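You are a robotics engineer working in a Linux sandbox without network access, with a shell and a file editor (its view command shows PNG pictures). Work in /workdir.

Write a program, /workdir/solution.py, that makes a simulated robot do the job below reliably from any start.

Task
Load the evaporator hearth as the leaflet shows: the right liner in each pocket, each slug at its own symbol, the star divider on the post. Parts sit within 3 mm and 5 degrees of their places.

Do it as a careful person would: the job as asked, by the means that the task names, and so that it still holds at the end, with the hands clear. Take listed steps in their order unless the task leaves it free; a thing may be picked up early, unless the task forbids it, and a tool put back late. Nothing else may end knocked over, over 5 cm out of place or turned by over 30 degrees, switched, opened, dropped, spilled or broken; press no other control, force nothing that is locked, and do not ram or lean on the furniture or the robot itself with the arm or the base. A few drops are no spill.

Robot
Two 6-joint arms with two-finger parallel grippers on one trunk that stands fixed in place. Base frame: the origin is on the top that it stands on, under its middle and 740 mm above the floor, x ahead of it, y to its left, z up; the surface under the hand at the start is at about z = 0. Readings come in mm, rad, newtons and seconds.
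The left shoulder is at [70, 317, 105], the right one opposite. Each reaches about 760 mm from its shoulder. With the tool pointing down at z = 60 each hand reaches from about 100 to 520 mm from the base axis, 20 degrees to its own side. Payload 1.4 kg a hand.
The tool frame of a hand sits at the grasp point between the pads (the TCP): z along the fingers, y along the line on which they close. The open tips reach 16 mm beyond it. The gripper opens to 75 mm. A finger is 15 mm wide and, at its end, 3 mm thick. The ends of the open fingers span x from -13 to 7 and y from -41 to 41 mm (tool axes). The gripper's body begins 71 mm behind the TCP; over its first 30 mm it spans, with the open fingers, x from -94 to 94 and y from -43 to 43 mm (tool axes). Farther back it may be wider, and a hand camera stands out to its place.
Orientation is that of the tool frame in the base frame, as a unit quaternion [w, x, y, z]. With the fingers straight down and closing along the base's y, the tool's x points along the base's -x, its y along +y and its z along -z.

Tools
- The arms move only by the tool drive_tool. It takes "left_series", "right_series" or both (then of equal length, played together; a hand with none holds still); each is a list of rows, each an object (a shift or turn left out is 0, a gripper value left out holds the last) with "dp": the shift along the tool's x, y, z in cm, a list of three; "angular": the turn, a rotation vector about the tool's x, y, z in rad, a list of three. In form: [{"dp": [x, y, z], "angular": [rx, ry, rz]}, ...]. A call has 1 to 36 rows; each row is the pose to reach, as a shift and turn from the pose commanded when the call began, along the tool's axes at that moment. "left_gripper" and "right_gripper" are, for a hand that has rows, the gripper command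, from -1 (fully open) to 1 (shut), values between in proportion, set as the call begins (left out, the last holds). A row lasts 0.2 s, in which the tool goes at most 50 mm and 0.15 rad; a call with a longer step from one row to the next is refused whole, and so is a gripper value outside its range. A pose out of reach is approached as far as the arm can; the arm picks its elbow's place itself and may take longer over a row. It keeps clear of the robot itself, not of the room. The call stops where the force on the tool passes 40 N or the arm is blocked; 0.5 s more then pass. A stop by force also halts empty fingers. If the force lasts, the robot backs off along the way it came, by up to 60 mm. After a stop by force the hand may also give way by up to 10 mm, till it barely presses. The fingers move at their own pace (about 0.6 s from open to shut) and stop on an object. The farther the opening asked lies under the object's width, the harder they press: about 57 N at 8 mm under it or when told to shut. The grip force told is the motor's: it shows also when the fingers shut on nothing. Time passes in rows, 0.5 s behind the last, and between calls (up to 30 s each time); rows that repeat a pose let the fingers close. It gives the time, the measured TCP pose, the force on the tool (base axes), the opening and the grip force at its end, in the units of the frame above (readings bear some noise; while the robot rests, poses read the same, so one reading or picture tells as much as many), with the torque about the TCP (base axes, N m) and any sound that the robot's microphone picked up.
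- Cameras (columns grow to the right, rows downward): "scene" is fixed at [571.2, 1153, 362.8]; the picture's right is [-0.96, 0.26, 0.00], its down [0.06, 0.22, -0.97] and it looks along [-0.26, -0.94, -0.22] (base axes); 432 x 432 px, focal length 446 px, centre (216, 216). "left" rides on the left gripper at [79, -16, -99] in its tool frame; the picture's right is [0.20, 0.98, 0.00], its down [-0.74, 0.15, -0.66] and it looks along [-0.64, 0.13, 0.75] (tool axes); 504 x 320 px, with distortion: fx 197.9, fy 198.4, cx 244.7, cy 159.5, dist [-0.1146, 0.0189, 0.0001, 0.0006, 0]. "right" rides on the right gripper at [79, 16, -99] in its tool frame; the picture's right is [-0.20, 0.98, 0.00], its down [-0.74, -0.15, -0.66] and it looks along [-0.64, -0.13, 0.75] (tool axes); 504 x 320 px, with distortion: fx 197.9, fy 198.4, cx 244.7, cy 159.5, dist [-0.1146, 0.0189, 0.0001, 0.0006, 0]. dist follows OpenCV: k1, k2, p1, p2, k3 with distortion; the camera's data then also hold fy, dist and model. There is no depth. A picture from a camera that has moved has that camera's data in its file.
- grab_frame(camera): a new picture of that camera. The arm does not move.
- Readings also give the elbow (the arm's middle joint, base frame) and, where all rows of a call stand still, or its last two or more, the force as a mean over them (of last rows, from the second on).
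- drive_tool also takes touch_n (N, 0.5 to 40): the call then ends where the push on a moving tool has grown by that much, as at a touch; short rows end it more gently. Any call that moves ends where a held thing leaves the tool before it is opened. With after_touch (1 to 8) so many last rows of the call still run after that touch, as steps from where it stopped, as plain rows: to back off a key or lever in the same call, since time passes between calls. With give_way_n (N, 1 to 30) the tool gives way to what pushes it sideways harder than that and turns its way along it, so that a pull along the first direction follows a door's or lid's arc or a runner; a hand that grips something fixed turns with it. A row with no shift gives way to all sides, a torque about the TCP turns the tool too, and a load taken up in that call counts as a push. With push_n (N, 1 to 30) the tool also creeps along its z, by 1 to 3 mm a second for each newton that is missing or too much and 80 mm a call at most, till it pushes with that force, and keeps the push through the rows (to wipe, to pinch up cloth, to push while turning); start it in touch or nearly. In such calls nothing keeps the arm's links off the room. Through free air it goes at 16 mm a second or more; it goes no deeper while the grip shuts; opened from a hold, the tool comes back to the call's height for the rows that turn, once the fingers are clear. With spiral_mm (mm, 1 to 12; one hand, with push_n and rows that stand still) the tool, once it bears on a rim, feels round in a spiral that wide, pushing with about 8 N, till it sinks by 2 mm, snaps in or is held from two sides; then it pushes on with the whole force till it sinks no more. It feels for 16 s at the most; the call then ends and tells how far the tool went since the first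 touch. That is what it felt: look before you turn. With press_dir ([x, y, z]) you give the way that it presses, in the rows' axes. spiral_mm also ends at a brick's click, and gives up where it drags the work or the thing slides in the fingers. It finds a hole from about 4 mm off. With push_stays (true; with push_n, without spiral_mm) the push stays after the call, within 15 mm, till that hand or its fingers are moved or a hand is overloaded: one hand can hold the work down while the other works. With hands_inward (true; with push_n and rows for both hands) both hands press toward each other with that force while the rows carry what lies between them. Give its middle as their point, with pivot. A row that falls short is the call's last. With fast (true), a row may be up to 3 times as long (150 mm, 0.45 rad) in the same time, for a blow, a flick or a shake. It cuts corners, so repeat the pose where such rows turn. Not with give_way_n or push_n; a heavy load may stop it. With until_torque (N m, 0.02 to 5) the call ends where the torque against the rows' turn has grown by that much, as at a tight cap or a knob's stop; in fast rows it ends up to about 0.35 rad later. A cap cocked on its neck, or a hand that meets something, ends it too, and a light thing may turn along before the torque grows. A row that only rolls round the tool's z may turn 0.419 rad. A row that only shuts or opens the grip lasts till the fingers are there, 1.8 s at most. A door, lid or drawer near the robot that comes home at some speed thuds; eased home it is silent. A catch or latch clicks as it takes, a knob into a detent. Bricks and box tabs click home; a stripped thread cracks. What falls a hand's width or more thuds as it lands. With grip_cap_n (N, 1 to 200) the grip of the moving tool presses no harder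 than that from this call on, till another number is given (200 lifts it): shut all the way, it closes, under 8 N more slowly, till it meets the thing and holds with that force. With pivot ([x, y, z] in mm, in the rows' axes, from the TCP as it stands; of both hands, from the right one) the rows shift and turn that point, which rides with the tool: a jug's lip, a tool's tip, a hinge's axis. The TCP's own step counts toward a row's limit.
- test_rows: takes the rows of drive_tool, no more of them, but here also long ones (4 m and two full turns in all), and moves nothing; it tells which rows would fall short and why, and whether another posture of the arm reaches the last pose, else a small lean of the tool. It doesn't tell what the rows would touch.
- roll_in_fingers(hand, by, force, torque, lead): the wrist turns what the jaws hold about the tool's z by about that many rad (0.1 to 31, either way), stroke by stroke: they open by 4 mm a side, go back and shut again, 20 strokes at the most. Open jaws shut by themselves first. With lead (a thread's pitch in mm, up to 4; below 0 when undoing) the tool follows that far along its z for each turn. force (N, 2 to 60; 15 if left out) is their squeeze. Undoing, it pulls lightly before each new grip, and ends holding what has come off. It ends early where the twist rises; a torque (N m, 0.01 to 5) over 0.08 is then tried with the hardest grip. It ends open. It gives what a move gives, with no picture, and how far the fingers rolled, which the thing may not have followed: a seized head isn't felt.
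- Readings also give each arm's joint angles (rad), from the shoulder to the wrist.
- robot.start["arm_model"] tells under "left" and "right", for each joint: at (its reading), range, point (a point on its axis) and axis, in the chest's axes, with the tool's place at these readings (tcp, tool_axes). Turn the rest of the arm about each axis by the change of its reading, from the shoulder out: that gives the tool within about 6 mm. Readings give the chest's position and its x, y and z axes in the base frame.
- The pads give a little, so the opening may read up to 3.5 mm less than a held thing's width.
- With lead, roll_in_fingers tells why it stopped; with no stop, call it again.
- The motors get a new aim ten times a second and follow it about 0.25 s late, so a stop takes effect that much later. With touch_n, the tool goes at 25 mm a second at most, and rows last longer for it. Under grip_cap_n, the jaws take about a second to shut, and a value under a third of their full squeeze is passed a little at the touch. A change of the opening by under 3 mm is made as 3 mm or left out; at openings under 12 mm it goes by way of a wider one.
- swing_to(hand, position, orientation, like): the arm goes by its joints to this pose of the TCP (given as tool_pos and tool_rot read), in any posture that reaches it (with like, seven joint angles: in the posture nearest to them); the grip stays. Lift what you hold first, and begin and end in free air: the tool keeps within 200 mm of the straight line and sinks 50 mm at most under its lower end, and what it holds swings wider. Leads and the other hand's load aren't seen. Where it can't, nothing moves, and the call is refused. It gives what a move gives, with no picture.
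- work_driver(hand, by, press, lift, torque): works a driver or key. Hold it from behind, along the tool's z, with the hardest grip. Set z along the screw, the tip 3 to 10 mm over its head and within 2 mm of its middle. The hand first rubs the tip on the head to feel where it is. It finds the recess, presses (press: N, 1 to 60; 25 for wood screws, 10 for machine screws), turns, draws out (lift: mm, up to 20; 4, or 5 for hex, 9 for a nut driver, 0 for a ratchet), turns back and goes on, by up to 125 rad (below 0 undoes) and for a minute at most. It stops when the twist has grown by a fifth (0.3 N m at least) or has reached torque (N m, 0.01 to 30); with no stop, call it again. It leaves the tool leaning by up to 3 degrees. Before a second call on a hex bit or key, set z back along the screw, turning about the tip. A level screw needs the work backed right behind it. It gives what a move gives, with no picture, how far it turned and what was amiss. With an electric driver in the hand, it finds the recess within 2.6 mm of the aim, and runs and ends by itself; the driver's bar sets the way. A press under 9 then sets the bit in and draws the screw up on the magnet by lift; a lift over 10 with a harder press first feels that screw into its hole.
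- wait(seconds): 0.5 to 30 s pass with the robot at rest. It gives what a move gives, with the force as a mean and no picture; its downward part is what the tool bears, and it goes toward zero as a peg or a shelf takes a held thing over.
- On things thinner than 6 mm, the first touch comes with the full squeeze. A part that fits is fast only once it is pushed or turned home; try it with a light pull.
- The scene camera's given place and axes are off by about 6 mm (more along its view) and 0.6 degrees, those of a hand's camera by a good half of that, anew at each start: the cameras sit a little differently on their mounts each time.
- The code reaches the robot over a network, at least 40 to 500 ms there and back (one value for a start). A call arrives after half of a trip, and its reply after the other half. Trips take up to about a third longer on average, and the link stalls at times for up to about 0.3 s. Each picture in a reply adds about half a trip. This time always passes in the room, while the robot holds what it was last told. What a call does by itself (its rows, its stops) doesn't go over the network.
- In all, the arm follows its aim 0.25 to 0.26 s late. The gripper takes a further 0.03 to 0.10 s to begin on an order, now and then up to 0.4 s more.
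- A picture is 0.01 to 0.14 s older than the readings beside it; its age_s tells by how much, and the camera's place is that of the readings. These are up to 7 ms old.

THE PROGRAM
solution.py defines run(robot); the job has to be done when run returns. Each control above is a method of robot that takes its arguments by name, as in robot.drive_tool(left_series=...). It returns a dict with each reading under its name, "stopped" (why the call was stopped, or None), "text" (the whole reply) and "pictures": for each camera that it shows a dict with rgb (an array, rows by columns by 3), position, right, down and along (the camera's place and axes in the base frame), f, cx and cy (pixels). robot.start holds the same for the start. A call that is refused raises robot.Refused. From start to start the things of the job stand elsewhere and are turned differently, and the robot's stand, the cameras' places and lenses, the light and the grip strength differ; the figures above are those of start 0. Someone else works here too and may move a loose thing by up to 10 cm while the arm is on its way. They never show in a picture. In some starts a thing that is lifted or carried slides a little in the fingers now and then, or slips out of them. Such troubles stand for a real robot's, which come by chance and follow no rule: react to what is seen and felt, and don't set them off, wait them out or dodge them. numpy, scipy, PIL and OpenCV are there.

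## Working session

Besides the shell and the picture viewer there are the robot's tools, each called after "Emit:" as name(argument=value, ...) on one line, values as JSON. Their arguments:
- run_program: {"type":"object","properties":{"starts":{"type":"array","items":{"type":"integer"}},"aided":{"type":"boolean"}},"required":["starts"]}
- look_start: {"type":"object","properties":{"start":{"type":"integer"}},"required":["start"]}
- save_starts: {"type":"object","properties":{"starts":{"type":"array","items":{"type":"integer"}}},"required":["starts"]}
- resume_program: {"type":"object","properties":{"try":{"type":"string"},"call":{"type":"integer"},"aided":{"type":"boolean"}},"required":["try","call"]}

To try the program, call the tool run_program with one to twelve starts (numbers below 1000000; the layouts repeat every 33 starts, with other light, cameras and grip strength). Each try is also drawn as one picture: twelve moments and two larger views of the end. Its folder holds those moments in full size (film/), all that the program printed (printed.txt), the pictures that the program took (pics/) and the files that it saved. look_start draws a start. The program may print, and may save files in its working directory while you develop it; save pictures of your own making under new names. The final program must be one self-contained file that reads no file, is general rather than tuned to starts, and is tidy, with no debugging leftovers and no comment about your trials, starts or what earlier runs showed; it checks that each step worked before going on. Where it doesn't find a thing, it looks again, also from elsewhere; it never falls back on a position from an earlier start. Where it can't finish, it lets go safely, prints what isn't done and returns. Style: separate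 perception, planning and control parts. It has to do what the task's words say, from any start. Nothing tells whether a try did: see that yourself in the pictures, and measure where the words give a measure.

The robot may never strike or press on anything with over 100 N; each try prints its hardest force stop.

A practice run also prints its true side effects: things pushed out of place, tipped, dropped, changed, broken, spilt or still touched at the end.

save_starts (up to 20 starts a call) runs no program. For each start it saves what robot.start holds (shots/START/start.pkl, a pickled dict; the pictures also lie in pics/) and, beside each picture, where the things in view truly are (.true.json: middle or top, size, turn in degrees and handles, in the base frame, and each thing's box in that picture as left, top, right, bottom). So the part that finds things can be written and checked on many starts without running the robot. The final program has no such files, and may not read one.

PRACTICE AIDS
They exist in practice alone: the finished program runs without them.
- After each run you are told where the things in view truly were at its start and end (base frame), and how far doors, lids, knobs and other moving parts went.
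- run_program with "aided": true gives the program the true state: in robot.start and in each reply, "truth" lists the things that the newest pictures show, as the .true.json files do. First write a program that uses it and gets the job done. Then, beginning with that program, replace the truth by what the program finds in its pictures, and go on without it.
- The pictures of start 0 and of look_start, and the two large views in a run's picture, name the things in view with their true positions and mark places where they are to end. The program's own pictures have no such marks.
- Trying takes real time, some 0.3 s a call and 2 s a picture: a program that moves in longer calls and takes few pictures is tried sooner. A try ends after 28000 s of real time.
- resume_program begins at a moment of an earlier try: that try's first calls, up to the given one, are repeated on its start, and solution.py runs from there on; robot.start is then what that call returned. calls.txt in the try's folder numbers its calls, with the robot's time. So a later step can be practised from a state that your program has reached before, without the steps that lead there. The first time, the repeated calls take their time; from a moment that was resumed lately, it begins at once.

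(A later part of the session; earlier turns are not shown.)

```bash
cd /workdir && cat src/20_hearth.py src/22_around.py
```

```text
# ======================================================================================
# Perception: the hearth
# ======================================================================================


def hearth_outline(loaded=(), eye=None):
    """The hearth's edges in its own frame, less those that what is loaded hides from the eye."""
    rim = ring(HEARTH_RADIUS, HEARTH_TOP, count=120)
    pieces = [rim[np.abs(wrap(np.arctan2(rim[:, 1], rim[:, 0]), SIXTH)) > 0.18]]
    drums = [(0.0, 0.0, POST_RADIUS, POST_TOP)]
    half = LABEL_WIDTH / 2
    corners = np.c_[[[LABEL_OUTER, half], [LABEL_INNER, half], [LABEL_INNER, -half], [LABEL_OUTER, -half]], [HEARTH_TOP] * 4]
    label = np.vstack([stroke(start, end, count, BLUISH) for start, end, count in zip(corners, corners[1:], (3, 6, 3))])
    for index, symbol in enumerate(SYMBOLS):
        place = pocket_place(symbol)
        shapes = [shape_of(kind) for kind, pocket in loaded if pocket == symbol]
        drums += [(*place, shape.radius, shape.seat + shape.height) for shape in shapes]
        pieces.append(moved(standing((0, 0), index * SIXTH), label))
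        pieces.append(ring(LINER.radius, LINER.seat + LINER.height, ANY, place, 16) if shapes
                      else ring(POCKET_RADIUS, HEARTH_TOP, -BRIGHT, place, 28))
    return np.vstack(pieces) if eye is None else unhidden(np.vstack(pieces), eye, drums)


def spot_hearth(view, middle, reach):
    """The score and the rough pose of the best copper disc with six pockets in a picture."""
    chart = Chart(view, middle, HEARTH_TOP, reach, 4.0)
    copper = chart.cover(np.clip(warmth(chart.colours) / 0.05 - 1, 0, 1), disc(70, 4.0))
    return chart.best(hearth_outline(), np.arange(8) * SIXTH / 8, copper - 1)


def fix_hearth(arm, view, hearth, loaded, slack):
    return level(arm, view, hearth, hearth_outline(loaded, carry(inverse(hearth), view.eye)), slack)


TEXT_WIDTHS = {"Au": 1.82, "Ti": 1.13, "Ge": 1.8, "Al": 1.3, "Cu": 1.8, "SiO2": 2.92}  # in heights of a capital
TEXT_STEP = 0.5


def lettering(symbol, box, shape):
    """A symbol in light on dark, as large as fits a box, in the middle of a patch whose rows run upward."""
    canvas = cv2.putText(np.zeros((120, 320), np.uint8), symbol, (15, 95), cv2.FONT_HERSHEY_SIMPLEX, 3, 255, 12)
    left, top, width, height = cv2.boundingRect(canvas)
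    size = np.array([TEXT_WIDTHS[symbol], 1.0])
    across, up = size * np.min(box / size) / TEXT_STEP / (width, height)
    mapping = np.array([[across, 0, (shape[1] - 1) / 2 - across * (left + width / 2)],
                        [0, -up, (shape[0] - 1) / 2 + up * (top + height / 2)]])
    return cv2.warpAffine(cv2.GaussianBlur(canvas.astype(np.float32), (0, 0), 5), mapping, shape[::-1])


def read_labels(view, hearth):
    """The hearth's pose, turned so that its pockets bear the right symbols; None if the labels are unclear."""
    likeness = np.zeros((6, 6))
    for slot in range(6):
        label = hearth @ standing((LABEL_INNER + LABEL_OUTER) / 2 * direction(slot * SIXTH), slot * SIXTH + np.pi / 2, HEARTH_TOP)
        colours, seen, _ = view.plan(label, (11.5, 5.5), TEXT_STEP)
        if seen.all():
            ink = 1 - colours[..., 0]
            for index, symbol in enumerate(SYMBOLS):
                sign = lettering(symbol, (20.5, 9.5), (ink.shape[0] - 4, ink.shape[1] - 4))
                likeness[slot, index] = max(cv2.matchTemplate(ink, np.rot90(sign, k).copy(), cv2.TM_CCOEFF_NORMED).max()
                                            for k in (0, 2))
    scores = np.array([np.trace(np.roll(likeness, -first, axis=0)) for first in range(6)])
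    read_labels.scores = scores
    if np.diff(np.sort(scores))[-1] < 0.5:
        return None
    return hearth @ standing((0, 0), scores.argmax() * SIXTH)


# ======================================================================================
# Perception: the trays and the leaflet's stand
# ======================================================================================


def tray_outline(name, eye=None):
    """A tray's silhouette in its own frame: its rim, or its foot where the wall shows to the eye."""
    corners = np.c_[np.array([[1, 1], [-1, 1], [-1, -1], [1, -1], [1, 1]]) * TRAY_SIZES[name] / 2, [TRAY_RIM] * 5]
    outline = np.vstack([stroke(start, end, 36, BLUISH)[2:-2] for start, end in zip(corners, corners[1:])])
    if eye is not None:
        outline[facing(outline, eye) > 0, 2] = 0.0
    return outline


def spot_tray(view, name, middle, reach, others=()):
    """The score and the rough pose of the best blue rectangle of a tray's size, away from the other trays."""
    chart = Chart(view, middle, TRAY_RIM, reach, 4.0)
    blue = np.clip(-warmth(chart.colours) / 0.04 - 1, 0, 1)
    bonus = np.minimum(2 * chart.cover(blue, disc(64, 4.0)), 1) - chart.cover(blue, ring(160, 0)) - 1
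    for other in others:
        bonus -= np.linalg.norm(chart.places - other[:3, 3], axis=2) < 140
    return chart.best(tray_outline(name), np.arange(45) * np.pi / 45, bonus)


def fix_tray(arm, view, name, tray, drums, slack):
    outline = unhidden(moved(tray, tray_outline(name, carry(inverse(tray), view.eye))), view.eye, drums)
    return level(arm, view, tray, moved(inverse(tray), outline), slack)


def leaflet_pattern():
    """Points on and before the leaflet in its frame, with how warm and how bright each of them is."""
    panels = [(x, y, 1.0 if (x, y) in ((-153, 208), (51, 78), (153, 78)) else 0.4)
              for x in (-153, -51, 51, 153) for y in (78, 208)]
    marks = [(x + dx, y + dy, depth, 1 - 0.5 * depth) for x, y, depth in panels
             for dx, dy in 22 * direction(np.arange(6) * SIXTH)]
    marks += [(x, y, 0, 1) for x in (-202, -102, 0, 102, 205) for y in (45, 80, 115, 175, 210)]
    marks += [(x, y, 0, 1) for x in np.linspace(-200, 200, 13) for y in (8, 148)]
    x, y, warm, bright = np.array(marks).T
    sheet = np.c_[x, y * np.sin(LEAFLET_LEAN) - LEAFLET_DEPTH / 2, y * np.cos(LEAFLET_LEAN), warm, bright]
    bench = [(x, -LEAFLET_DEPTH / 2 - 12, 0, 0, 0.5) for x in np.linspace(-200, 200, 13)]
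    bench += [(x, -LEAFLET_DEPTH / 2 + y, 0, 0, 0.5) for x in (-225, 225) for y in (0, 20, 40)]
    return np.vstack([sheet, bench])


def find_leaflet(views, hearth):
    """The pose of the leaflet's stand, which faces the hearth; None if it isn't seen."""
    pattern = leaflet_pattern()
    images = []
    for view in views:
        view.hide(moved(hearth, ring(HEARTH_RADIUS + 5, HEARTH_TOP))[:, :3])
        smooth = cv2.GaussianBlur(view.rgb, (0, 0), 2.5)
        images.append(np.dstack([warmth(smooth), smooth.mean(2), view.free]).astype(np.float32))

    def likeness(stands):
        cos, sin = direction(stands[:, 2]).T[:, :, None]
        x, y, z = pattern[:, :3].T
        points = np.stack([stands[:, :1] + cos * x - sin * y, stands[:, 1:2] + sin * x + cos * y, z + 0 * cos], -1)
        total = np.zeros(len(stands))
        for view, image in zip(views, images):
            found = view.sample(image, view.pixels(points), cv2.INTER_NEAREST)
            seen = found[..., 2:]
            a, b = (seen * (v - (v * seen).sum(1, keepdims=True) / (seen.sum(1, keepdims=True) + 1e-6))
                    for v in (found[..., :2], pattern[None, :, 3:]))
            agreement = (a * b).sum(1) / np.sqrt(((a * a).sum(1) + 0.03) * ((b * b).sum(1) + 0.5))
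            total += agreement.mean(1) * seen.mean((1, 2))
        return total

    stands = np.array([[*(hearth[:2, 3] + distance * direction(bearing)), bearing - np.pi / 2 + skew]
                       for bearing in np.arange(0, 2 * np.pi, 0.07) for distance in range(180, 420, 20)
                       for skew in np.arange(-0.6, 0.61, 0.12)])
    nudges = np.array(list(itertools.product(np.linspace(-1, 1, 7), repeat=3))) * [20, 20, 0.1]
    for kept, scale in ((5, 1.0), (1, 0.4)):
        stands = (stands[np.argsort(-likeness(stands))[:kept], None] + scale * nudges).reshape(-1, 3)
    scores = likeness(stands)
    find_leaflet.score = scores.max()
    return standing(stands[scores.argmax()], stands[scores.argmax(), 2]) if scores.max() > 0.6 else None


def hide_leaflet(view, leaflet):
    if leaflet is not None:
        section = [(-LEAFLET_DEPTH / 2 - 15, 0), (LEAFLET_DEPTH / 2, 0), (25, LEAFLET_HEIGHT + 20)]
        view.hide(carry(leaflet, [(side * (LEAFLET_WIDTH / 2 + 10), y, z) for side in np.linspace(-1, 1, 9) for y, z in section]))
```

```bash
cd /workdir && cat src/24_parts.py
```

```text
# ======================================================================================
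# Perception: liners, slugs and the divider
# ======================================================================================

COLLAR = 7.0  # liners and slugs are straight this far below their top, and taper from there


def silhouette(rings, eye):
    """The outline of the convex body that is spanned by level rings (radius, height)."""
    points = np.vstack([ring(radius, height)[:, :3] for radius, height in rings])
    flat = (points[:, :2] - eye[:2]) / (eye[2] - points[:, 2:])
    hull = points[cv2.convexHull(flat.astype(np.float32), returnPoints=False)[:, 0]]
    return np.vstack([stroke(a, b, max(1, int(np.linalg.norm(b - a) / 3))) for a, b in zip(hull, np.roll(hull, -1, 0))])


def cup_outline(shape, eye):
    """A liner's or a slug's edges in its own frame."""
    top = ring(shape.radius, shape.height) if shape is LINER else ring(shape.radius - 0.4, shape.height - 0.4)
    body = silhouette([(shape.foot, 0.0), (shape.radius, shape.height - COLLAR), (top[0, 0], top[0, 2])], eye)
    return np.vstack([body, top[facing(top, eye) > 0]] + [ring(LINER_BORE, shape.height)] * (shape is LINER))


def fix_cup(view, shape, pose, slack):
    """The quality of fit and the pose of an upright liner or slug near a given pose."""
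    for reach in (slack, 0.0):
        outline = moved(pose, cup_outline(shape, carry(inverse(pose), view.eye)))
        pose = shifted(pose, view.search(outline, grid(reach, 1.0))[0])
    fit = view.fit(outline, pose, [3, 3, 1e-3, 1e-5, 1e-5, 1e-5], (2, 1.5, 1.5))
    return view.search(moved(fit.motion, outline), np.zeros((1, 3)))[1], fit.motion @ pose


def spot_cups(view, shape, middle, reach, floor_at):
    """The poses of the liners or slugs that stand in a tray or on the bench."""
    chart = Chart(view, middle, TRAY_FLOOR + shape.height, reach, 1.5)
    scores = chart.match(ring(shape.radius, 0.0, count=96))
    peaks = (scores == cv2.dilate(scores, np.ones((15, 15)))) & (scores > 0.33)
    fits = [fix_cup(view, shape, standing(place, 0.0, min(floor_at(place), TRAY_FLOOR)), 8.0) for place in chart.places[peaks]]
    found = []
    for quality, pose in sorted(fits, key=lambda fit: -fit[0]):
        if quality > 0.5 and all(apart(pose, other) > 1.8 * shape.radius for other in found):
            found.append(pose)
    return found


def stamp_likeness(view, top, symbol):
    """How much the dark print on a slug's top looks like a symbol, whichever way it is turned."""
    best = -1.0
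    for yaw in np.arange(36) * np.pi / 18:
        colours, _, places = view.plan(top @ standing((0, 0), yaw), (11.0, 7.5), TEXT_STEP)
        ink = 1 - colours.mean(2)
        ink[np.linalg.norm(places - top[:3, 3], axis=2) > 11] = np.percentile(ink, 25)
        sign = lettering(symbol, (18.5, 11.5), (ink.shape[0] - 6, ink.shape[1] - 6))
        best = max(best, cv2.matchTemplate(ink, sign, cv2.TM_CCOEFF_NORMED).max())
    return best


def kind_of(view, shape, pose):
    """Which liner or slug stands at a pose; None if it is none of them or not in full sight."""
    top = pose @ standing((0, 0), 0.0, shape.height)
    radii = (17.3, 11.5) if shape is LINER else (11.5, 4.0)
    (outer, inner), seen = view.colours(np.array([carry(top, ring(radius, 0.0)[:, :3]) for radius in radii]))
    if seen.mean(1).min() < 0.4:
        return None
    face, inner = np.median(outer[seen[0]], axis=0), inner[seen[1]]
    if shape is LINER:
        if face.mean() < 0.42:
            return "graphite"
        return "alumina" if np.median(warmth(inner)) > warmth(face) + 0.012 else "molybdenum"
    if warmth(face) > 0.08:
        return "Au" if face[1] - face[2] > 0.58 * (face[0] - face[2]) else "Cu"
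    if seen.mean() < 0.95:
        return None
    if np.percentile(inner.mean(1), 85) > 1.25 * face.mean():
        return "Ge" if face.mean() < 0.22 else "Ti"
    return "Al" if stamp_likeness(view, top, "Al") > stamp_likeness(view, top, "SiO2") + 0.12 else "SiO2"


def blade_tops():
    half = BLADE_THICKNESS / 2
    corners = np.c_[[[HUB_RADIUS + 3, -half], [BLADE_REACH, -half], [BLADE_REACH, half], [HUB_RADIUS + 3, half]], [BLADE_HEIGHT] * 4]
    top = np.vstack([stroke(start, end, count, BRIGHT) for start, end, count in zip(corners, corners[1:], (12, 3, 12))])
    return np.vstack([moved(standing((0, 0), index * SIXTH), top) for index in range(6)])


def divider_outline(eye):
    """The divider's edges in its own frame: the bright tops of blades and knob, and the blades' dark ends."""
    pieces = [blade_tops(), ring(KNOB_RADIUS, DIVIDER.height, BRIGHT, count=24)]
    for x, y in direction(np.arange(6) * SIXTH):
        side = np.dot(unit(eye[:2] - BLADE_REACH * np.array([x, y])), (-y, x))
        ends = [(BLADE_REACH * x, BLADE_REACH * y, z) for z in (0.0, BLADE_HEIGHT)]
        if abs(side) > 0.4:
            pieces.append(stroke(*ends[::-int(np.sign(side))], 5, -BRIGHT))
    return unhidden(np.vstack(pieces), eye, [(0.0, 0.0, DIVIDER.radius, DIVIDER.height)])


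def spot_divider(view, middle, reach, floor, away=()):
    """The score and the pose of the best six-pointed star in a picture, away from some places (x, y, radius)."""
    chart = Chart(view, middle, floor + BLADE_HEIGHT, reach, 2.5)
    bonus = -sum(np.linalg.norm(chart.places[..., :2] - (x, y), axis=2) < radius for x, y, radius in away)
    score, rough = chart.best(blade_tops(), np.arange(15) * SIXTH / 15, bonus)
    rough = shifted(rough, floor * UP)
    outline = divider_outline(carry(inverse(rough), view.eye))
    sight = np.r_[unit(rough[:2, 3] - view.eye[:2]), 0.0]
    shifts = grid(24, 2.0, sight, 0.3 * np.cross(UP, sight))
    turned = [rough @ standing((0, 0), yaw) for yaw in np.linspace(-0.07, 0.07, 5)]
    (shift, _), pose = max(((view.search(moved(pose, outline), shifts), pose) for pose in turned), key=lambda found: found[0][1])
    return score, shifted(pose, shift)


def fix_divider(arm, view, pose, slack):
    """The exact pose of the divider within slack of a given pose; None if it isn't there."""
    floor = pose[2, 3]
    if slack > 10:
        rough = spot_divider(view, pose[:2, 3], slack, floor)[1]
        pose = rough @ standing((0, 0), SIXTH * np.round(yaw_of(inverse(rough) @ pose) / SIXTH))
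    outline = moved(standing((0, 0), 0.0, floor), divider_outline(carry(inverse(pose), view.eye)))
    pose = level(arm, view, shifted(pose, -floor * UP), outline, min(slack, 12.0))
    return None if pose is None else shifted(pose, floor * UP)


def part_outline(shape, pose, eye):
    eye = carry(inverse(pose), eye)
    return moved(pose, divider_outline(eye) if shape is DIVIDER else cup_outline(shape, eye))


def fix_held(view, shape, tool, pose):
    """The pose of a part between the fingers, where it may have slid or swung; None if it isn't seen."""
    def match(swing, shifts):
        pivot = frame(tool[:3, :3], carry(pose, (shape.height - shape.bite / 2) * UP))
        swung = pivot @ frame(turn([0, swing, 0]), 0) @ inverse(pivot) @ pose
        shift, score = view.search(part_outline(shape, swung, view.eye), shifts)
        return score - 0.15 * abs(swing), shifted(swung, shift)

    unmoved, _ = match(0.0, np.outer([-1, 0, 1], UP))
    score, slid = max((match(swing, np.outer(np.arange(-9, 5, 0.5), UP)) for swing in np.arange(-0.4, 0.41, 0.08)), key=lambda found: found[0])
    fix_held.s = (unmoved, score)
    if score > unmoved + 0.06:
        pose = slid
    if shape is DIVIDER:
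        pivot = frame(tool[:3, :3], carry(pose, (shape.height - shape.bite / 2) * UP))
        pose = view.fit(part_outline(shape, pose, view.eye), pivot, [1, 1, 1, 0.02, 0.04, 0.03]).motion @ pose
    return pose if score > 0.25 else None


def seating(view, shape, seat):
    """How clearly a part shows at its seat, and how far off it is."""
    if shape is DIVIDER:
        outline = part_outline(shape, seat, view.eye)
    else:
        radii = (LINER.radius, LINER_BORE) if shape is LINER else (SLUG.radius - 0.5,)
        outline = moved(seat, np.vstack([ring(radius, shape.height) for radius in radii]))
    shift, score = view.search(outline, grid(7, 0.5))
    top = shifted(seat, shift + shape.height * UP)
    fit = view.fit(moved(frame(np.eye(3), shift), outline), top, [3, 3, 3, 0.2, 0.2, 0.1], (4, 3, 2, 1.5))
    return score, shift[:2], fit.quality, fit.seen, (fit.motion @ top)[:3, 3] - top[:3, 3] + shift, np.degrees(turn_vector(fit.motion[:3, :3]))


def hide_part(view, shape, pose):
    body = np.vstack([ring(shape.foot, 0.0), ring(shape.radius, shape.height - COLLAR), ring(shape.radius, shape.height)])
    view.hide(carry(pose, body[:, :3]), 3)
    if shape is DIVIDER:
        blade = list(itertools.product((0, BLADE_REACH), (-1.5, 1.5), (0, BLADE_HEIGHT)))
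        for index in range(6):
            view.hide(carry(pose @ standing((0, 0), index * SIXTH), blade), 3)
```

```bash
cd /workdir && cat src/30_plan.py
```

```text
# ======================================================================================
# Planning
# ======================================================================================

JOINTS = [0, 1, 3, 4, 5, 6]  # the readings that belong to real joints
FULL_OPENING = 75.0
GAPE = 20.0  # how much wider than a part the fingers open to take it
GRIP_POINT = np.array([0.0, 0.0, 15.0])  # the middle of the fingertips
HOVER = 42.0  # height over a grasp or a release at which the first close look is taken
TRAVEL_HEIGHT = 120.0


@dataclass(eq=False)
class Part:
    kind: str
    pose: np.ndarray

    @property
    def shape(self):
        return shape_of(self.kind)


@dataclass
class Seat:
    """A place where a part can be set down."""

    holder: str  # "hearth" or a tray's name
    pose: np.ndarray  # the part's pose in the holder's frame
    depth: float  # from the mouth down to the seat


def final_seat(kind, place):
    shape = shape_of(kind)
    return Seat("hearth", standing(pocket_place(place) if place in SYMBOLS else (0, 0), SIXTH / 2, shape.seat), shape.mouth - shape.seat)


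@dataclass
class Bench:
    """What is known of the things on the bench."""

    holders: dict = field(default_factory=dict)  # the poses of the hearth and the trays
    leaflet: np.ndarray = None
    loose: list = field(default_factory=list)  # parts that have been seen outside their places
    hints: dict = field(default_factory=dict)  # for a shape, where a part that is missing was last known to be
    loaded: list = field(default_factory=list)  # the leaflet's steps that are done

    @property
    def hearth(self):
        return self.holders.get("hearth")

    def pose_of(self, seat):
        return self.holders[seat.holder] @ seat.pose

    def outside(self, holder, place):
        """How far a place lies outside a holder's edge."""
        local = carry(inverse(self.holders[holder]), [*place[:2], 0.0])[:2]
        if holder == "hearth":
            return np.linalg.norm(local) - HEARTH_RADIUS
        return np.max(np.abs(local) - np.array(TRAY_SIZES[holder]) / 2)

    def holder_near(self, place):
        return min(self.holders, key=lambda holder: self.outside(holder, place))

    def floor_at(self, place):
        holder = self.holder_near(place)
        return 0.0 if self.outside(holder, place) > 0 else HEARTH_TOP if holder == "hearth" else TRAY_FLOOR

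    def shift(self, holder, pose):
        """Gives a holder a new pose, and with it the parts on and by it."""
        for part in self.loose:
            if self.holder_near(part.pose[:3, 3]) == holder:
                part.pose = pose @ inverse(self.holders[holder]) @ part.pose
        self.holders[holder] = pose

    def forget(self, part):
        self.loose.remove(part)
        self.hints[part.shape] = part.pose[:2, 3]

    def stock(self, shape):
        """The kinds of a shape that are known to stand loose."""
        return sorted(part.kind for part in self.loose if part.shape is shape)

    def wanted(self, shape):
        """The kinds of a shape that are still to be loaded."""
        return sorted(step[0] for step in LEAFLET_STEPS if step not in self.loaded and shape_of(step[0]) is shape)


class Chain:
    """The kinematics of one arm."""

    def __init__(self, model, chest):
        self.rest = np.array(model["at"])[JOINTS]
        self.low, self.high = np.array(model["range"])[JOINTS].T
        self.points = np.array(model["point"])[JOINTS] + chest
        self.axes = unit(np.array(model["axis"])[JOINTS])
        self.tool = frame(turn(turn_vector(np.array(model["tool_axes"]).T)), np.array(model["tcp"]) + chest)
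        self.foot = self.points[0, :2]

    def bearing(self, place):
        return np.arctan2(place[1] - self.foot[1], place[0] - self.foot[0])

    def links(self, joints):
        """The tool's pose, and a point on and the direction of each joint's axis."""
        pose, points, axes = np.eye(4), [], []
        for point, axis, angle in zip(self.points, self.axes, joints - self.rest):
            points.append(carry(pose, point))
            axes.append(pose[:3, :3] @ axis)
            rotation = turn(axis * angle)
            pose = pose @ frame(rotation, point - rotation @ point)
        return pose @ self.tool, np.array(points), np.array(axes)

    def pose(self, joints):
        return self.links(joints)[0]

    def step(self, joints, start, goal):
        """The change of the joints that takes the tool from one pose to another nearby."""
        pose, points, axes = self.links(joints)
        slope = np.r_[np.cross(axes, pose[:3, 3] - points).T, 200 * axes.T]
        miss = np.r_[goal[:3, 3] - start[:3, 3], 200 * turn_vector(goal[:3, :3] @ start[:3, :3].T)]
        return np.linalg.solve(slope.T @ slope + 10 * np.eye(6), slope.T @ miss)

    def leeway(self, joints):
        """How far the joints are from their limits and the elbow from being stretched."""
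        return min(np.min(joints - self.low), np.min(self.high - joints), (joints[2] - 0.35) / 3)

    def solve(self, goal):
        """The joint angles for a pose, elbow up; None if it is out of reach."""
        wrist = carry(goal, [-44, 0, -165])
        if np.linalg.norm(wrist[:2] - self.foot) > 600:
            return None
        swing = self.bearing(wrist) - self.bearing(self.points[3])
        joints = np.array([self.rest[0] + self.axes[0, 2] * swing, 0.4, 1.5, 1.0, np.pi / 2, 0.0])
        for _ in range(25):
            change = self.step(joints, self.pose(joints), goal)
            joints += change / max(1.0, np.abs(change).max() / 0.5)
            if np.abs(change).max() < 1e-4:
                exact = np.linalg.norm(self.pose(joints)[:3, 3] - goal[:3, 3]) < 0.2
                return joints if exact and self.leeway(joints) > 0 else None
        return None

    def balls(self, joints, opening):
        """Three sets of balls (x, y, z, radius): they cover the hand, the forearm and the upper arm with its foot."""
        pose, points, _ = self.links(joints)
        finger = np.array([[2, 1.5, 11, 4], [-4, 1.5, 11, 4], [0, 3, 0, 6], [-11, 3, 0, 6], [-3, 6, -16, 10],
                           [-20, 4, -16, 10], [-18, 8, -40, 24], [-10, 8, -60, 22], [-55, 4, -64, 24]])
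        finger = finger + [0, opening / 2, 0, 0]
        body = [[x, y, -86, 30] for x in (-20, -70) for y in (-28, 28)]
        hand = np.vstack([finger, finger * [1, -1, 1, 1], body, [[-44, 0, -135, 38], [30, 0, -112, 18]],
                          [[86, y, -106, 26] for y in (-16, 16)]])
        hand[:, :3] = carry(pose, hand[:, :3])
        wrist = carry(pose, [-44, 0, -165])
        forearm = [np.r_[points[3] + share * (points[2] - points[3]), 48] for share in np.linspace(0, 1, 6)]
        upper_arm = [np.r_[points[1] + share * (points[2] - points[1]), 38] for share in np.linspace(0, 1, 9)]
        plate = [[*(self.foot + (0, y)), 11, 64] for y in np.linspace(-52, 52, 5)]
        return (hand, np.vstack([np.r_[wrist + 1.4 * (points[4] - wrist), 44], *forearm]),
                np.vstack([plate, [[*self.foot, z, 42] for z in (55, 90)], upper_arm]))


def hand_axes(heading, tilt):
    """Fingers down and closing level, then leant by tilt so that they point along the heading."""
    return turn_z(heading) @ turn([0.0, -tilt, 0.0]) @ np.diag([-1.0, 1.0, -1.0])


def over_foot(arm, bearing, radius, height, tilt):
    """A pose in the arm's plane."""
    return frame(hand_axes(bearing, tilt), [*(arm.chain.foot + radius * direction(bearing)), height])


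def parking_pose(arm):
    return over_foot(arm, 1.5 * arm.side, 250, 200, 0.5)


def gap_to_drum(balls, place, radius, top):
    outside = np.c_[np.linalg.norm(balls[:, :2] - place, axis=1) - radius, balls[:, 2] - top]
    distance = np.linalg.norm(np.maximum(outside, 0), axis=1) + np.minimum(outside.max(1), 0)
    return np.min(distance - balls[:, 3])


def gap_to_rod(balls, start, end, radius):
    along = np.subtract(end, start)
    share = np.clip((balls[:, :3] - start) @ along / (along @ along), 0, 1)
    return np.min(np.linalg.norm(balls[:, :3] - start - share[:, None] * along, axis=1) - balls[:, 3]) - radius


def gap_between(balls, others):
    return np.min(np.linalg.norm(balls[:, None, :3] - others[:, :3], axis=2) - balls[:, 3:] - others[:, 3])


def gap_to_leaflet(balls, leaflet):
    x, y, z = carry(inverse(leaflet), balls[:, :3]).T
    front = z * np.sin(LEAFLET_LEAN) - (y + LEAFLET_DEPTH / 2) * np.cos(LEAFLET_LEAN)
    section = np.max([front, y - LEAFLET_DEPTH / 2, z - LEAFLET_HEIGHT], axis=0)
    outside = np.c_[np.abs(x) - LEAFLET_WIDTH / 2, section]
    return np.min(np.linalg.norm(np.maximum(outside, 0), axis=1) + np.minimum(outside.max(1), 0) - balls[:, 3])


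def crowding(arm, bench, joints, opening, spared=None):
    """0 where a posture keeps a comfortable distance from everything, 1 or more where it touches."""
    hand, forearm, upper_arm = arm.chain.balls(joints, opening)
    bare = np.vstack([hand, forearm])
    load = np.zeros((0, 4))
    if arm.load and arm.load.kind == "divider":
        tips = moved(arm.chain.pose(joints) @ arm.load.pose, ring(BLADE_REACH - 8, 9.0, count=12))
        load = np.c_[tips[:, :3], np.full(12, 10.0)]
    whole = np.vstack([bare, load])
    gaps = [(arm.chain.leeway(joints), 0.1),
            (np.min(bare[:, 2] - bare[:, 3]), 2),
            (gap_to_drum(whole, (0, 0), 55, 75), 20),
            (gap_to_rod(whole, (0, 0, 90), (-130, 0, 600), 36), 20),
            (gap_between(np.vstack([hand, load]), upper_arm), 20),
            (gap_between(whole, arm.neighbour), 40)]
    if bench.hearth is not None:
        gaps.append((gap_to_drum(bare[bare[:, 3] > 8], bench.hearth[:2, 3], HEARTH_RADIUS, POST_TOP - 4), 6))
    if bench.leaflet is not None:
        gaps.append((gap_to_leaflet(whole, bench.leaflet), 45))
    for part in bench.loose:
        if part is not spared:
            x, y, z = part.pose[:3, 3]
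            gaps.append((gap_to_drum(hand, (x, y), part.shape.radius, z + part.shape.height), 6))
            if part.shape is DIVIDER:
                gaps.append((gap_to_drum(hand, (x, y), BLADE_REACH, z + BLADE_HEIGHT), 6))
    return max(0.0, *(1 - gap / comfortable for gap, comfortable in gaps))


def cheapest(options, extra):
    """Of options (cost, value), the value whose cost and extra cost are least together, and that sum."""
    best = (None, np.inf)
    for cost, value in sorted(options, key=lambda option: option[0]):
        if cost >= best[1]:
            break
        best = min(best, (value, cost + extra(value)), key=lambda option: option[1])
    return best


def strain(arm, bench, poses, opening, spared=None):
    """The cost of passing some poses: it grows as they come near something or near the end of the reach."""
    worst = 0.0
    for pose in poses:
        joints = arm.joints_for(pose)
        worst = np.inf if joints is None else max(worst, crowding(arm, bench, joints, opening, spared))
        if worst >= 1:
            return np.inf
    return worst + 4 * worst ** 3


def plan_view(arm, bench, target, distance, aside=0.0):
    """A free pose from which the camera looks down on a point, clear of the fingers; None if there is none."""
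    in_tool = arm.mount[:3, 3] + distance * unit(np.array([-0.27, 0.05, 0.96]))
    options = []
    for tilt, roll in itertools.product(np.arange(0.0, 0.9, 0.1), np.arange(-1.5, 1.6, 0.3)):
        axes = hand_axes(arm.chain.bearing(target) + roll, tilt)
        pose = frame(axes, target - axes @ in_tool)
        options.append((tilt + 0.6 * abs(roll - aside), shifted(pose, max(0.0, TRAVEL_HEIGHT - pose[2, 3]) * UP)))
    return cheapest(options, lambda pose: strain(arm, bench, [pose], FULL_OPENING))[0]


def roll_of(arm, pose):
    """How far the hand is turned out of the arm's plane."""
    return wrap(np.arctan2(-pose[0, 1], pose[1, 1]) - arm.chain.bearing(pose[:3, 3]))


def plan_release(arm, bench, shape, held, place):
    """How far to turn a held part about its axis so that the hand sets it down most easily, and at what cost."""
    def tool(yaw):
        return place @ standing((0, 0), yaw) @ inverse(held)

    count = 6 if shape is DIVIDER else 24
    options = [(0.3 * abs(roll_of(arm, tool(yaw))), yaw) for yaw in np.arange(count) * 2 * np.pi / count]
    return cheapest(options, lambda yaw: strain(arm, bench, [tool(yaw), shifted(tool(yaw), HOVER * UP)], 2 * shape.radius + 8))


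def plan_grasp(arm, bench, part, place, steepest=1.0):
    """The tool's pose in the part's frame that serves best to pick it and to set it down (or None), and its cost."""
    shape = part.shape
    options = []
    for tilt, roll in itertools.product(np.arange(-0.45, steepest, 0.05), np.arange(-1.8, 1.9, 0.3)):
        axes = hand_axes(arm.chain.bearing(part.pose[:3, 3]) + roll, tilt)
        pose = frame(axes, carry(part.pose, [0, 0, shape.height - shape.bite]) - axes @ GRIP_POINT)
        options.append((1.5 * abs(tilt - 0.1) + 0.3 * abs(roll), pose))
    release_costs = {}

    def extra(pose):
        cost = strain(arm, bench, [shifted(pose, HOVER * UP), pose], 2 * shape.radius + GAPE, part)
        lean = round(pose[2, 0], 3)
        if cost < np.inf and lean not in release_costs:
            release_costs[lean] = plan_release(arm, bench, shape, inverse(pose) @ part.pose, place)[1]
        return cost + release_costs.get(lean, 0.0)

    pose, cost = cheapest(options, extra)
    return None if pose is None else inverse(part.pose) @ pose, cost


def plan_rest(arm, bench, part, tray):
    """A free spot for a part in a tray, at an easy distance from an arm; None if there is none."""
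    radius = BLADE_REACH if part.shape is DIVIDER else part.shape.radius + GAPE
    options = []
    for spot in grid(80, 10):
        seat = Seat(tray, standing(spot, 0.0, TRAY_FLOOR), TRAY_RIM - TRAY_FLOOR)
        pose = bench.pose_of(seat)
        free = all(apart(pose, other.pose) > radius + other.shape.radius for other in bench.loose if other is not part)
        if free and bench.outside(tray, pose[:3, 3]) < 1 - radius:
            options.append((np.linalg.norm(spot) + 0.8 * abs(np.linalg.norm(pose[:2, 3] - arm.chain.foot) - 300), seat))
    return cheapest(options, lambda _: 0.0)[0]


def plan_path(arm, bench, goal):
    """Joint angles that lead up, round the arm's foot and down to a pose; None if there is no free way."""
    def polar(pose):
        return np.array([np.linalg.norm(pose[:2, 3] - arm.chain.foot), pose[2, 3], arm.chain.bearing(pose[:3, 3]),
                         roll_of(arm, pose), np.arctan2(-pose[2, 0], -pose[2, 2])])

    def joints_at(radius, height, bearing, roll, tilt):
        for give in np.arange(0.0, 0.5, 0.07):
            axes = turn_z(bearing) @ turn([0, -give, 0]) @ hand_axes(roll, tilt)
            joints = arm.joints_for(frame(axes, [*(arm.chain.foot + radius * direction(bearing)), height]))
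            if joints is not None and arm.chain.leeway(joints) > 0.04:
                return joints
        return None

    ends = np.array([polar(arm.pose), polar(goal)])
    ends[:, 1] = np.maximum(ends[:, 1], TRAVEL_HEIGHT + (20 if arm.load and arm.load.kind == "divider" else 0))
    count = 3 + int(apart(arm.pose, goal) / 45 + abs(ends[1, 3] - ends[0, 3]) / 0.4)
    last = arm.joints_for(goal)
    best = (None, 0.85)
    for bulge in ((0, 0), (60, 0), (-60, 0), (0, 50), (120, 0), (-120, 0), (60, 60), (-100, 60)):
        stations = np.linspace(*ends, count)
        stations[:, :2] += np.outer(np.sin(np.linspace(0, np.pi, count)), bulge)
        path = [joints_at(*station) for station in stations] + [last]
        if all(joints is not None for joints in path):
            crowd = max(crowding(arm, bench, joints, arm.opening) for joints in path[1:-1])
            if crowd < best[1] - 0.05:
                best = (path, crowd)
            if crowd < 0.2:
                break
    return best[0]
```

```bash
cd /workdir && cat src/40_arm.py src/50_scout.py
```

```text
# ======================================================================================
# Control: one arm
# ======================================================================================

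FRICTION = np.radians([0.3, 0.9, 0.85, 0.65, 0.6, 0.55])  # how far each joint stops short of its aim
SLUGGISHNESS = np.array([0.0, 0.0, 0.0, 0.8, 0.5, 0.5])  # rows by which the wrist trails the other joints
LONGEST_ROW, FAST, SLOW, CREEP = 42.0, 32.0, 6.0, 1.5  # mm a row


def stride(start, end):
    """The length of a step between two poses, with a turn counted as the robot's limits count it."""
    step = inverse(start) @ end
    return max(np.linalg.norm(step[:3, 3]), 320 * np.linalg.norm(turn_vector(step[:3, :3])))


@dataclass
class Lesson:
    """What a picture has shown of the readings' error."""

    read: np.ndarray  # the tool's pose as it was read then
    lean: np.ndarray  # turn from the read to the true tool, in the axes of the arm's plane
    rise: float  # the true tool's height over the read one
    doubt: np.ndarray  # of the rise and of the lean's level parts


class Arm:
    """Moves one arm, making up for its joints' friction and for the error of its readings."""

    def __init__(self, robot, hand):
        self.robot, self.hand, self.side = robot, hand, 1 if hand == "left" else -1
        self.chain = Chain(robot.start["arm_model"][hand], np.array(robot.start["chest position"]))
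        self.reply = robot.start
        self.aim = self.joints  # the joint angles last commanded
        self.lead = np.array([-FRICTION, FRICTION])  # aim minus angle at rest, after a move down and up
        self.rising = np.zeros(6, int)
        self.lessons = []
        self.lesson = Lesson(self.read_pose, np.zeros(3), 0.0, FULL_DOUBT)  # the one in use
        self.mount = nominal_mount(self.side)
        self.balance = np.ones(3)
        self.load = None  # the part in the fingers, with its pose in the tool frame
        self.neighbour = None  # balls that cover the other arm where it parks

    def reading(self, name):
        return np.array(self.reply[f"{self.hand}_{name}"], float)

    @property
    def joints(self):
        return self.reading("joint angles")[JOINTS]

    @property
    def opening(self):
        return float(self.reading("opening"))

    @property
    def read_pose(self):
        return frame(Rotation.from_quat(np.roll(self.reading("tool_rot"), -1)).as_matrix(), self.reading("tool_pos"))

    def lean_at(self, pose):
        return turn(turn_z(self.chain.bearing(pose[:3, 3])) @ self.lesson.lean)

    def as_true(self, read):
        return frame(self.lean_at(read) @ read[:3, :3], read[:3, 3] + self.lesson.rise * UP)

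    def as_read(self, pose):
        return frame(self.lean_at(pose).T @ pose[:3, :3], pose[:3, 3] - self.lesson.rise * UP)

    @property
    def pose(self):
        """Where the tool is believed to be."""
        return self.as_true(self.read_pose)

    @property
    def doubt(self):
        """The farther the tool is from where a lesson was learnt, the less that lesson tells."""
        growth = (stride(self.lesson.read, self.read_pose) + 10) * np.array([0.018, 8e-5, 8e-5])
        return np.minimum(np.hypot(self.lesson.doubt, growth), FULL_DOUBT)

    def believe(self, thought, pose, doubt):
        """Takes on the height and attitude that a picture has shown the tool to have, not those thought."""
        read = self.as_read(thought)
        lean = turn_z(-self.chain.bearing(read[:3, 3])) @ turn_vector(pose[:3, :3] @ read[:3, :3].T)
        self.lesson = Lesson(read, lean, pose[2, 3] - read[2, 3], doubt)
        self.lessons.append(self.lesson)

    def recall(self, pose):
        """Takes up the lesson that was learnt nearest to a pose."""
        self.lesson = min(self.lessons, key=lambda lesson: stride(lesson.read, pose), default=self.lesson)

    def joints_for(self, pose):
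        return self.chain.solve(self.as_read(pose))

    def picture(self):
        return self.robot.grab_frame(camera=self.hand)["pictures"][self.hand]

    def view(self, picture=None, read=None):
        """A new picture, or an earlier one with the pose read then, with the hand masked out."""
        tool = self.pose if read is None else self.as_true(read)
        view = View(picture or self.picture(), tool @ self.mount, self.balance)
        hide_hand(view, tool, self.side, self.opening)
        return view

    def calibrate(self, pictures):
        """Learns the camera's place and colour cast from pictures taken with open fingers."""
        mounts = [find_mount(picture, self.side, FULL_OPENING) for picture in pictures]
        mounts = [mount for mount in mounts if mount is not None]
        if not mounts:
            raise Trouble(f"the {self.hand} camera doesn't show its fingers")
        self.mount = min(mounts, key=lambda mount: np.abs(np.array(mounts) - mount).sum())
        self.balance = find_balance(pictures)

    def call(self, control, **arguments):
        try:
            self.reply = getattr(self.robot, control)(**arguments)
        except self.robot.Refused as refusal:
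            raise Trouble(f"the {self.hand} arm refused a move: {refusal}") from refusal
        if self.reply["stopped"] or "out of reach" in self.reply["text"]:
            self.aim = self.joints
            raise Trouble(f"the {self.hand} arm stopped short: {self.reply['stopped'] or 'out of reach'}")

    def reset(self):
        """In free air, commands the very pose that is read, so that the aim is known exactly."""
        joints = np.clip(self.joints, self.chain.low + 0.03, self.chain.high - 0.03)
        pose = self.chain.pose(joints)
        quaternion = np.roll(Rotation.from_matrix(pose[:3, :3]).as_quat(), 1)
        self.call("swing_to", hand=self.hand, position=pose[:3, 3].tolist(), orientation=quaternion.tolist(),
                  like=np.insert(joints, 2, 0.0).tolist())
        self.aim, self.lead = joints, np.array([-FRICTION, FRICTION])

    def send(self, aims, **options):
        """Drives through a list of joint angles, one for each row, or more rows where a step is too long for one."""
        stops = [self.aim]
        for aim in aims:
            count = 1 + int(stride(self.chain.pose(stops[-1]), self.chain.pose(aim)) / LONGEST_ROW)
            stops.extend(np.linspace(stops[-1], aim, count + 1)[1:])
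        for first in range(1, len(stops), 36):
            batch = stops[first:first + 36]
            start = inverse(self.chain.pose(self.aim))
            steps = [start @ self.chain.pose(aim) for aim in batch]
            rows = [{"dp": (step[:3, 3] / 10).tolist(), "angular": turn_vector(step[:3, :3]).tolist()} for step in steps]
            self.call("drive_tool", **{f"{self.hand}_series": rows}, **options)
            self.aim = batch[-1]

    def follow(self, waypoints, pace, rest=3):
        """Moves the joints through waypoints, easing in and out, with each aim ahead by the joint's friction."""
        corners = np.array([self.joints, *waypoints])
        fine = np.vstack([corners[:1], *(np.linspace(a, b, 7)[1:] for a, b in zip(corners, corners[1:]))])
        poses = [self.chain.pose(joints) for joints in fine]
        way = np.cumsum([0.0, *map(stride, poses, poses[1:])])
        count = int(np.ceil(way[-1] / pace)) + 2
        speed = np.minimum(np.minimum(np.arange(1, count + 1), np.arange(count, 0, -1)), 3.0)
        marks = np.r_[0.0, np.cumsum(speed)] / speed.sum() * way[-1]
        track = np.stack([np.interp(marks, way, column) for column in fine.T], axis=1)
        lead = self.aim - self.joints
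        aims = []
        for last, here, coming in zip(track, track[1:], [*track[2:], track[-1]]):
            moving = np.abs(here - last) > 1e-6
            self.rising = np.where(moving, here > last, self.rising)
            wanted = np.where(moving, self.lead[self.rising, np.arange(6)], lead)
            lead = wanted if way[-1] < 40 or pace <= SLOW else lead + np.clip(wanted - lead, -0.012, 0.012)
            aims.append(np.clip(here + lead + SLUGGISHNESS * (coming - here), self.chain.low + 0.01, self.chain.high - 0.01))
        self.send(aims + aims[-1:] * rest)

    def settle(self, goal, tolerance, rounds=6):
        """Corrects the joints until the readings put the tool at a nearby pose."""
        goal = self.as_read(goal)
        for _ in range(rounds):
            miss = inverse(self.read_pose) @ goal
            if np.linalg.norm(miss[:3, 3]) < tolerance and np.linalg.norm(turn_vector(miss[:3, :3])) < 0.02:
                break
            lead = self.aim - self.joints
            self.lead[self.rising, np.arange(6)] = np.clip(lead, -3 * FRICTION, 3 * FRICTION)
            change = self.chain.step(self.joints, self.read_pose, goal)
            self.follow([self.joints + change * (np.abs(change) > 0.001 * tolerance)], SLOW, rest=1)

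    def line(self, goal, pace, rest=3):
        """Moves the tool straight to a pose."""
        start = self.pose
        swing = turn_vector(goal[:3, :3] @ start[:3, :3].T)
        shift = goal[:3, 3] - start[:3, 3]
        shares = np.linspace(0, 1, 2 + int(np.linalg.norm(shift) / 20))[1:]
        waypoints = [self.joints_for(frame(turn(s * swing) @ start[:3, :3], start[:3, 3] + s * shift)) for s in shares]
        if any(joints is None for joints in waypoints):
            raise Trouble(f"the {self.hand} arm can't reach along a straight line")
        self.follow(waypoints, pace, rest)

    def holds(self, shape):
        return abs(self.opening - 2 * shape.radius + 1) < 3

    def grip(self, opening, rows=3, **options):
        options[f"{self.hand}_gripper"] = float(np.clip(1 - 2 * opening / FULL_OPENING, -1, 1))
        self.send([self.aim] * rows, **options)


# ======================================================================================
# Control: looking
# ======================================================================================

ASIDES = (0.0, 0.6, -0.6)  # rolls of the hand that give a look from elsewhere


class Scout:
    """Takes one arm's camera about and keeps what is known of the bench up to date."""

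    def __init__(self, arm, bench):
        self.arm, self.bench = arm, bench
        self.parked = False
        self.sweeps = 0

    def travel(self, goal):
        self.arm.recall(goal)
        path = plan_path(self.arm, self.bench, goal)
        if path is None:
            raise Trouble(f"the {self.arm.hand} arm has no free way")
        self.parked = False
        self.arm.follow(path, FAST)
        if stride(self.arm.pose, goal) > 25:
            raise Trouble(f"the {self.arm.hand} arm was held up on its way")

    def draw_in(self, goal):
        """Goes up and then close round the arm's foot, where nothing stands, to a pose there."""
        arm = self.arm
        poses = [shifted(arm.pose, max(0.0, TRAVEL_HEIGHT - arm.pose[2, 3]) * UP),
                 over_foot(arm, arm.chain.bearing(arm.pose[:3, 3]), 190, goal[2, 3], 0.4), goal]
        self.parked = False
        arm.follow([joints for joints in map(arm.joints_for, poses) if joints is not None], FAST)

    def park(self):
        if not self.parked:
            self.draw_in(parking_pose(self.arm))
            self.parked = True

    def look_at(self, target, distance, aside=0.0):
        pose = plan_view(self.arm, self.bench, target, distance, aside)
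        if pose is None:
            raise Trouble(f"the {self.arm.hand} camera can't be brought over {np.round(target[:2])}")
        self.travel(pose)
        if not self.arm.load:
            self.arm.grip(FULL_OPENING, 1)
        return self.arm.view()

    def survey(self):
        """Looks over the whole bench, each time from another height, for what isn't known yet."""
        arm, bench = self.arm, self.bench
        height, offset = ((220, 0.0), (260, 0.3), (200, -0.25))[self.sweeps % 3]
        arm.grip(FULL_OPENING, 1)
        shots = []
        for bearing in (0.8, 0.2, -0.4, -1.05):
            self.draw_in(over_foot(arm, arm.side * (bearing + offset), 185, height, 0.36))
            shots.append((arm.picture(), arm.read_pose))
        self.sweeps += 1
        if not arm.lessons:
            arm.calibrate([picture for picture, _ in shots])
        middle = arm.chain.foot + (250, -100 * arm.side)
        hearth = bench.hearth
        if hearth is None:
            (score, hearth), shot = max(((spot_hearth(arm.view(*shot), middle, 420), shot) for shot in shots),
                                        key=lambda found: found[0][0])
            hearth = fix_hearth(arm, arm.view(*shot), hearth, (), 25.0) if score > 0.1 else None
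            if hearth is None:
                raise Trouble("the hearth isn't in sight")
        views = [arm.view(*shot) for shot in shots]
        if bench.leaflet is None:
            bench.leaflet = find_leaflet(views, hearth)
        for name in TRAY_SIZES:
            if name not in bench.holders:
                others = [bench.holders[other] for other in TRAY_SIZES if other in bench.holders]
                score, tray = max((spot_tray(view, name, middle, 460, others) for view in views), key=lambda found: found[0])
                P("    tray", name, round(score, 2), tray[:2, 3])
                if score > 0.3:
                    bench.holders[name] = tray
        if bench.wanted(DIVIDER) != bench.stock(DIVIDER):
            away = [(*hearth[:2, 3], 150), (0, 0, 120), (*arm.chain.foot * (1, -1), 120)]
            away += [(*holder[:2, 3], 110) for holder in bench.holders.values()]
            for view in views:
                hide_leaflet(view, bench.leaflet)
            score, pose = max((spot_divider(view, middle, 560, 0.0, away) for view in views), key=lambda found: found[0])
            P("    star", round(score, 2), pose[:2, 3])
            if score > 0.4:
                bench.hints[DIVIDER] = pose[:2, 3]
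                bench.loose.append(Part("divider", pose))
        if bench.hearth is None:
            self.read_hearth(hearth)

    def read_hearth(self, rough):
        """Learns the hearth's exact pose and which pocket bears which symbol."""
        for aside in ASIDES:
            view = self.look_at(carry(rough, HEARTH_TOP * UP), 230, aside)
            hearth = fix_hearth(self.arm, view, rough, (), 25.0)
            hearth = None if hearth is None else read_labels(view, hearth)
            if hearth is not None:
                self.bench.holders["hearth"] = hearth
                return
        raise Trouble("the hearth's labels can't be read")

    def fix(self, view, holder, slack):
        """Finds the hearth or a tray again in a picture; tells whether it is there."""
        bench = self.bench
        if holder == "hearth":
            pose = fix_hearth(self.arm, view, bench.hearth, bench.loaded, slack)
        else:
            drums = [(*bench.hearth[:2, 3], HEARTH_RADIUS + 10, HEARTH_TOP)]
            drums += [(*part.pose[:2, 3], part.shape.radius + 2, part.pose[2, 3] + part.shape.height) for part in bench.loose]
            pose = fix_tray(self.arm, view, holder, bench.holders[holder], drums, slack)
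        if pose is not None:
            bench.shift(holder, pose)
        return pose is not None

    def scan(self, shape, place, distance, aside):
        """Looks down on a place and notes the parts of one shape that are in sight."""
        arm, bench = self.arm, self.bench
        view = self.look_at(np.r_[place, 20.0], distance, aside)
        holder = bench.holder_near(place)
        if bench.outside(holder, place) < 60 and not self.fix(view, holder, 35.0) and holder == shape.name:
            del bench.holders[holder]
            raise Trouble(f"the {holder} tray isn't where it was")
        if shape is DIVIDER:
            pose = fix_divider(arm, view, standing(place, 0.0, bench.floor_at(place)), 200.0)
            found = [] if pose is None else [Part("divider", pose)]
        else:
            found = [Part(kind_of(view, shape, pose) or shape.name, pose) for pose in spot_cups(view, shape, place, 220, bench.floor_at)
                     if bench.outside("hearth", pose[:3, 3]) > shape.radius]
        bench.loose = [part for part in bench.loose if part.shape is not shape] + found
        P("    stock", [(part.kind, *part.pose[:2, 3].astype(int).tolist()) for part in found], "" if bench.stock(shape) == bench.wanted(shape) else "ODD")

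    def find(self, kind):
        """The nearest loose part of a kind. Looks, also from elsewhere, until the stock is what the leaflet needs."""
        bench, shape = self.bench, shape_of(kind)
        for distance, aside in itertools.product((290, 230, 380), ASIDES):
            if bench.stock(shape) == bench.wanted(shape):
                break
            if shape not in bench.hints and shape.name not in bench.holders:
                self.survey()
            place = bench.holders[shape.name][:2, 3] if shape.name in bench.holders else bench.hints.pop(shape, None)
            if place is None:
                break
            self.scan(shape, place, distance, aside)
        parts = [part for part in bench.loose if part.kind == kind]
        if not 0 < len(parts) <= bench.wanted(shape).count(kind):
            raise Trouble(f"the {kind} isn't found")
        return min(parts, key=lambda part: np.linalg.norm(part.pose[:2, 3] - self.arm.chain.foot))

    def locate(self, part, slack):
        """Takes a close look at a part and updates its pose."""
        view, bench = self.arm.view(), self.bench
        if part.shape is DIVIDER:
            pose = fix_divider(self.arm, view, part.pose, 200.0 if slack > 10 else slack)
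        else:
            holder = bench.holder_near(part.pose[:3, 3])
            sure = self.fix(view, holder, slack) or bench.outside(holder, part.pose[:3, 3]) > 0
            quality, pose = fix_cup(view, part.shape, part.pose, slack / 2)
            P("    cup", round(quality, 2), (pose - part.pose)[:2, 3])
            pose = pose if sure and quality > (0.38 if slack > 10 else 0.22) else None
        if pose is None:
            bench.forget(part)
            raise Trouble(f"the {part.kind} isn't where it was")
        part.pose = pose

    def locate_seat(self, seat, slack):
        """Takes a close look at the held part and at the place where it is to go."""
        arm = self.arm
        view = arm.view()
        pose = fix_held(view, arm.load.shape, arm.pose, arm.pose @ arm.load.pose)
        if pose is None or not arm.holds(arm.load.shape):
            raise Trouble(f"the {arm.load.kind} isn't in the fingers as it was")
        arm.load.pose = inverse(arm.pose) @ pose
        hide_part(view, arm.load.shape, pose)
        if not self.fix(view, seat.holder, slack):
            raise Trouble(f"the place for the {arm.load.kind} isn't seen")
```

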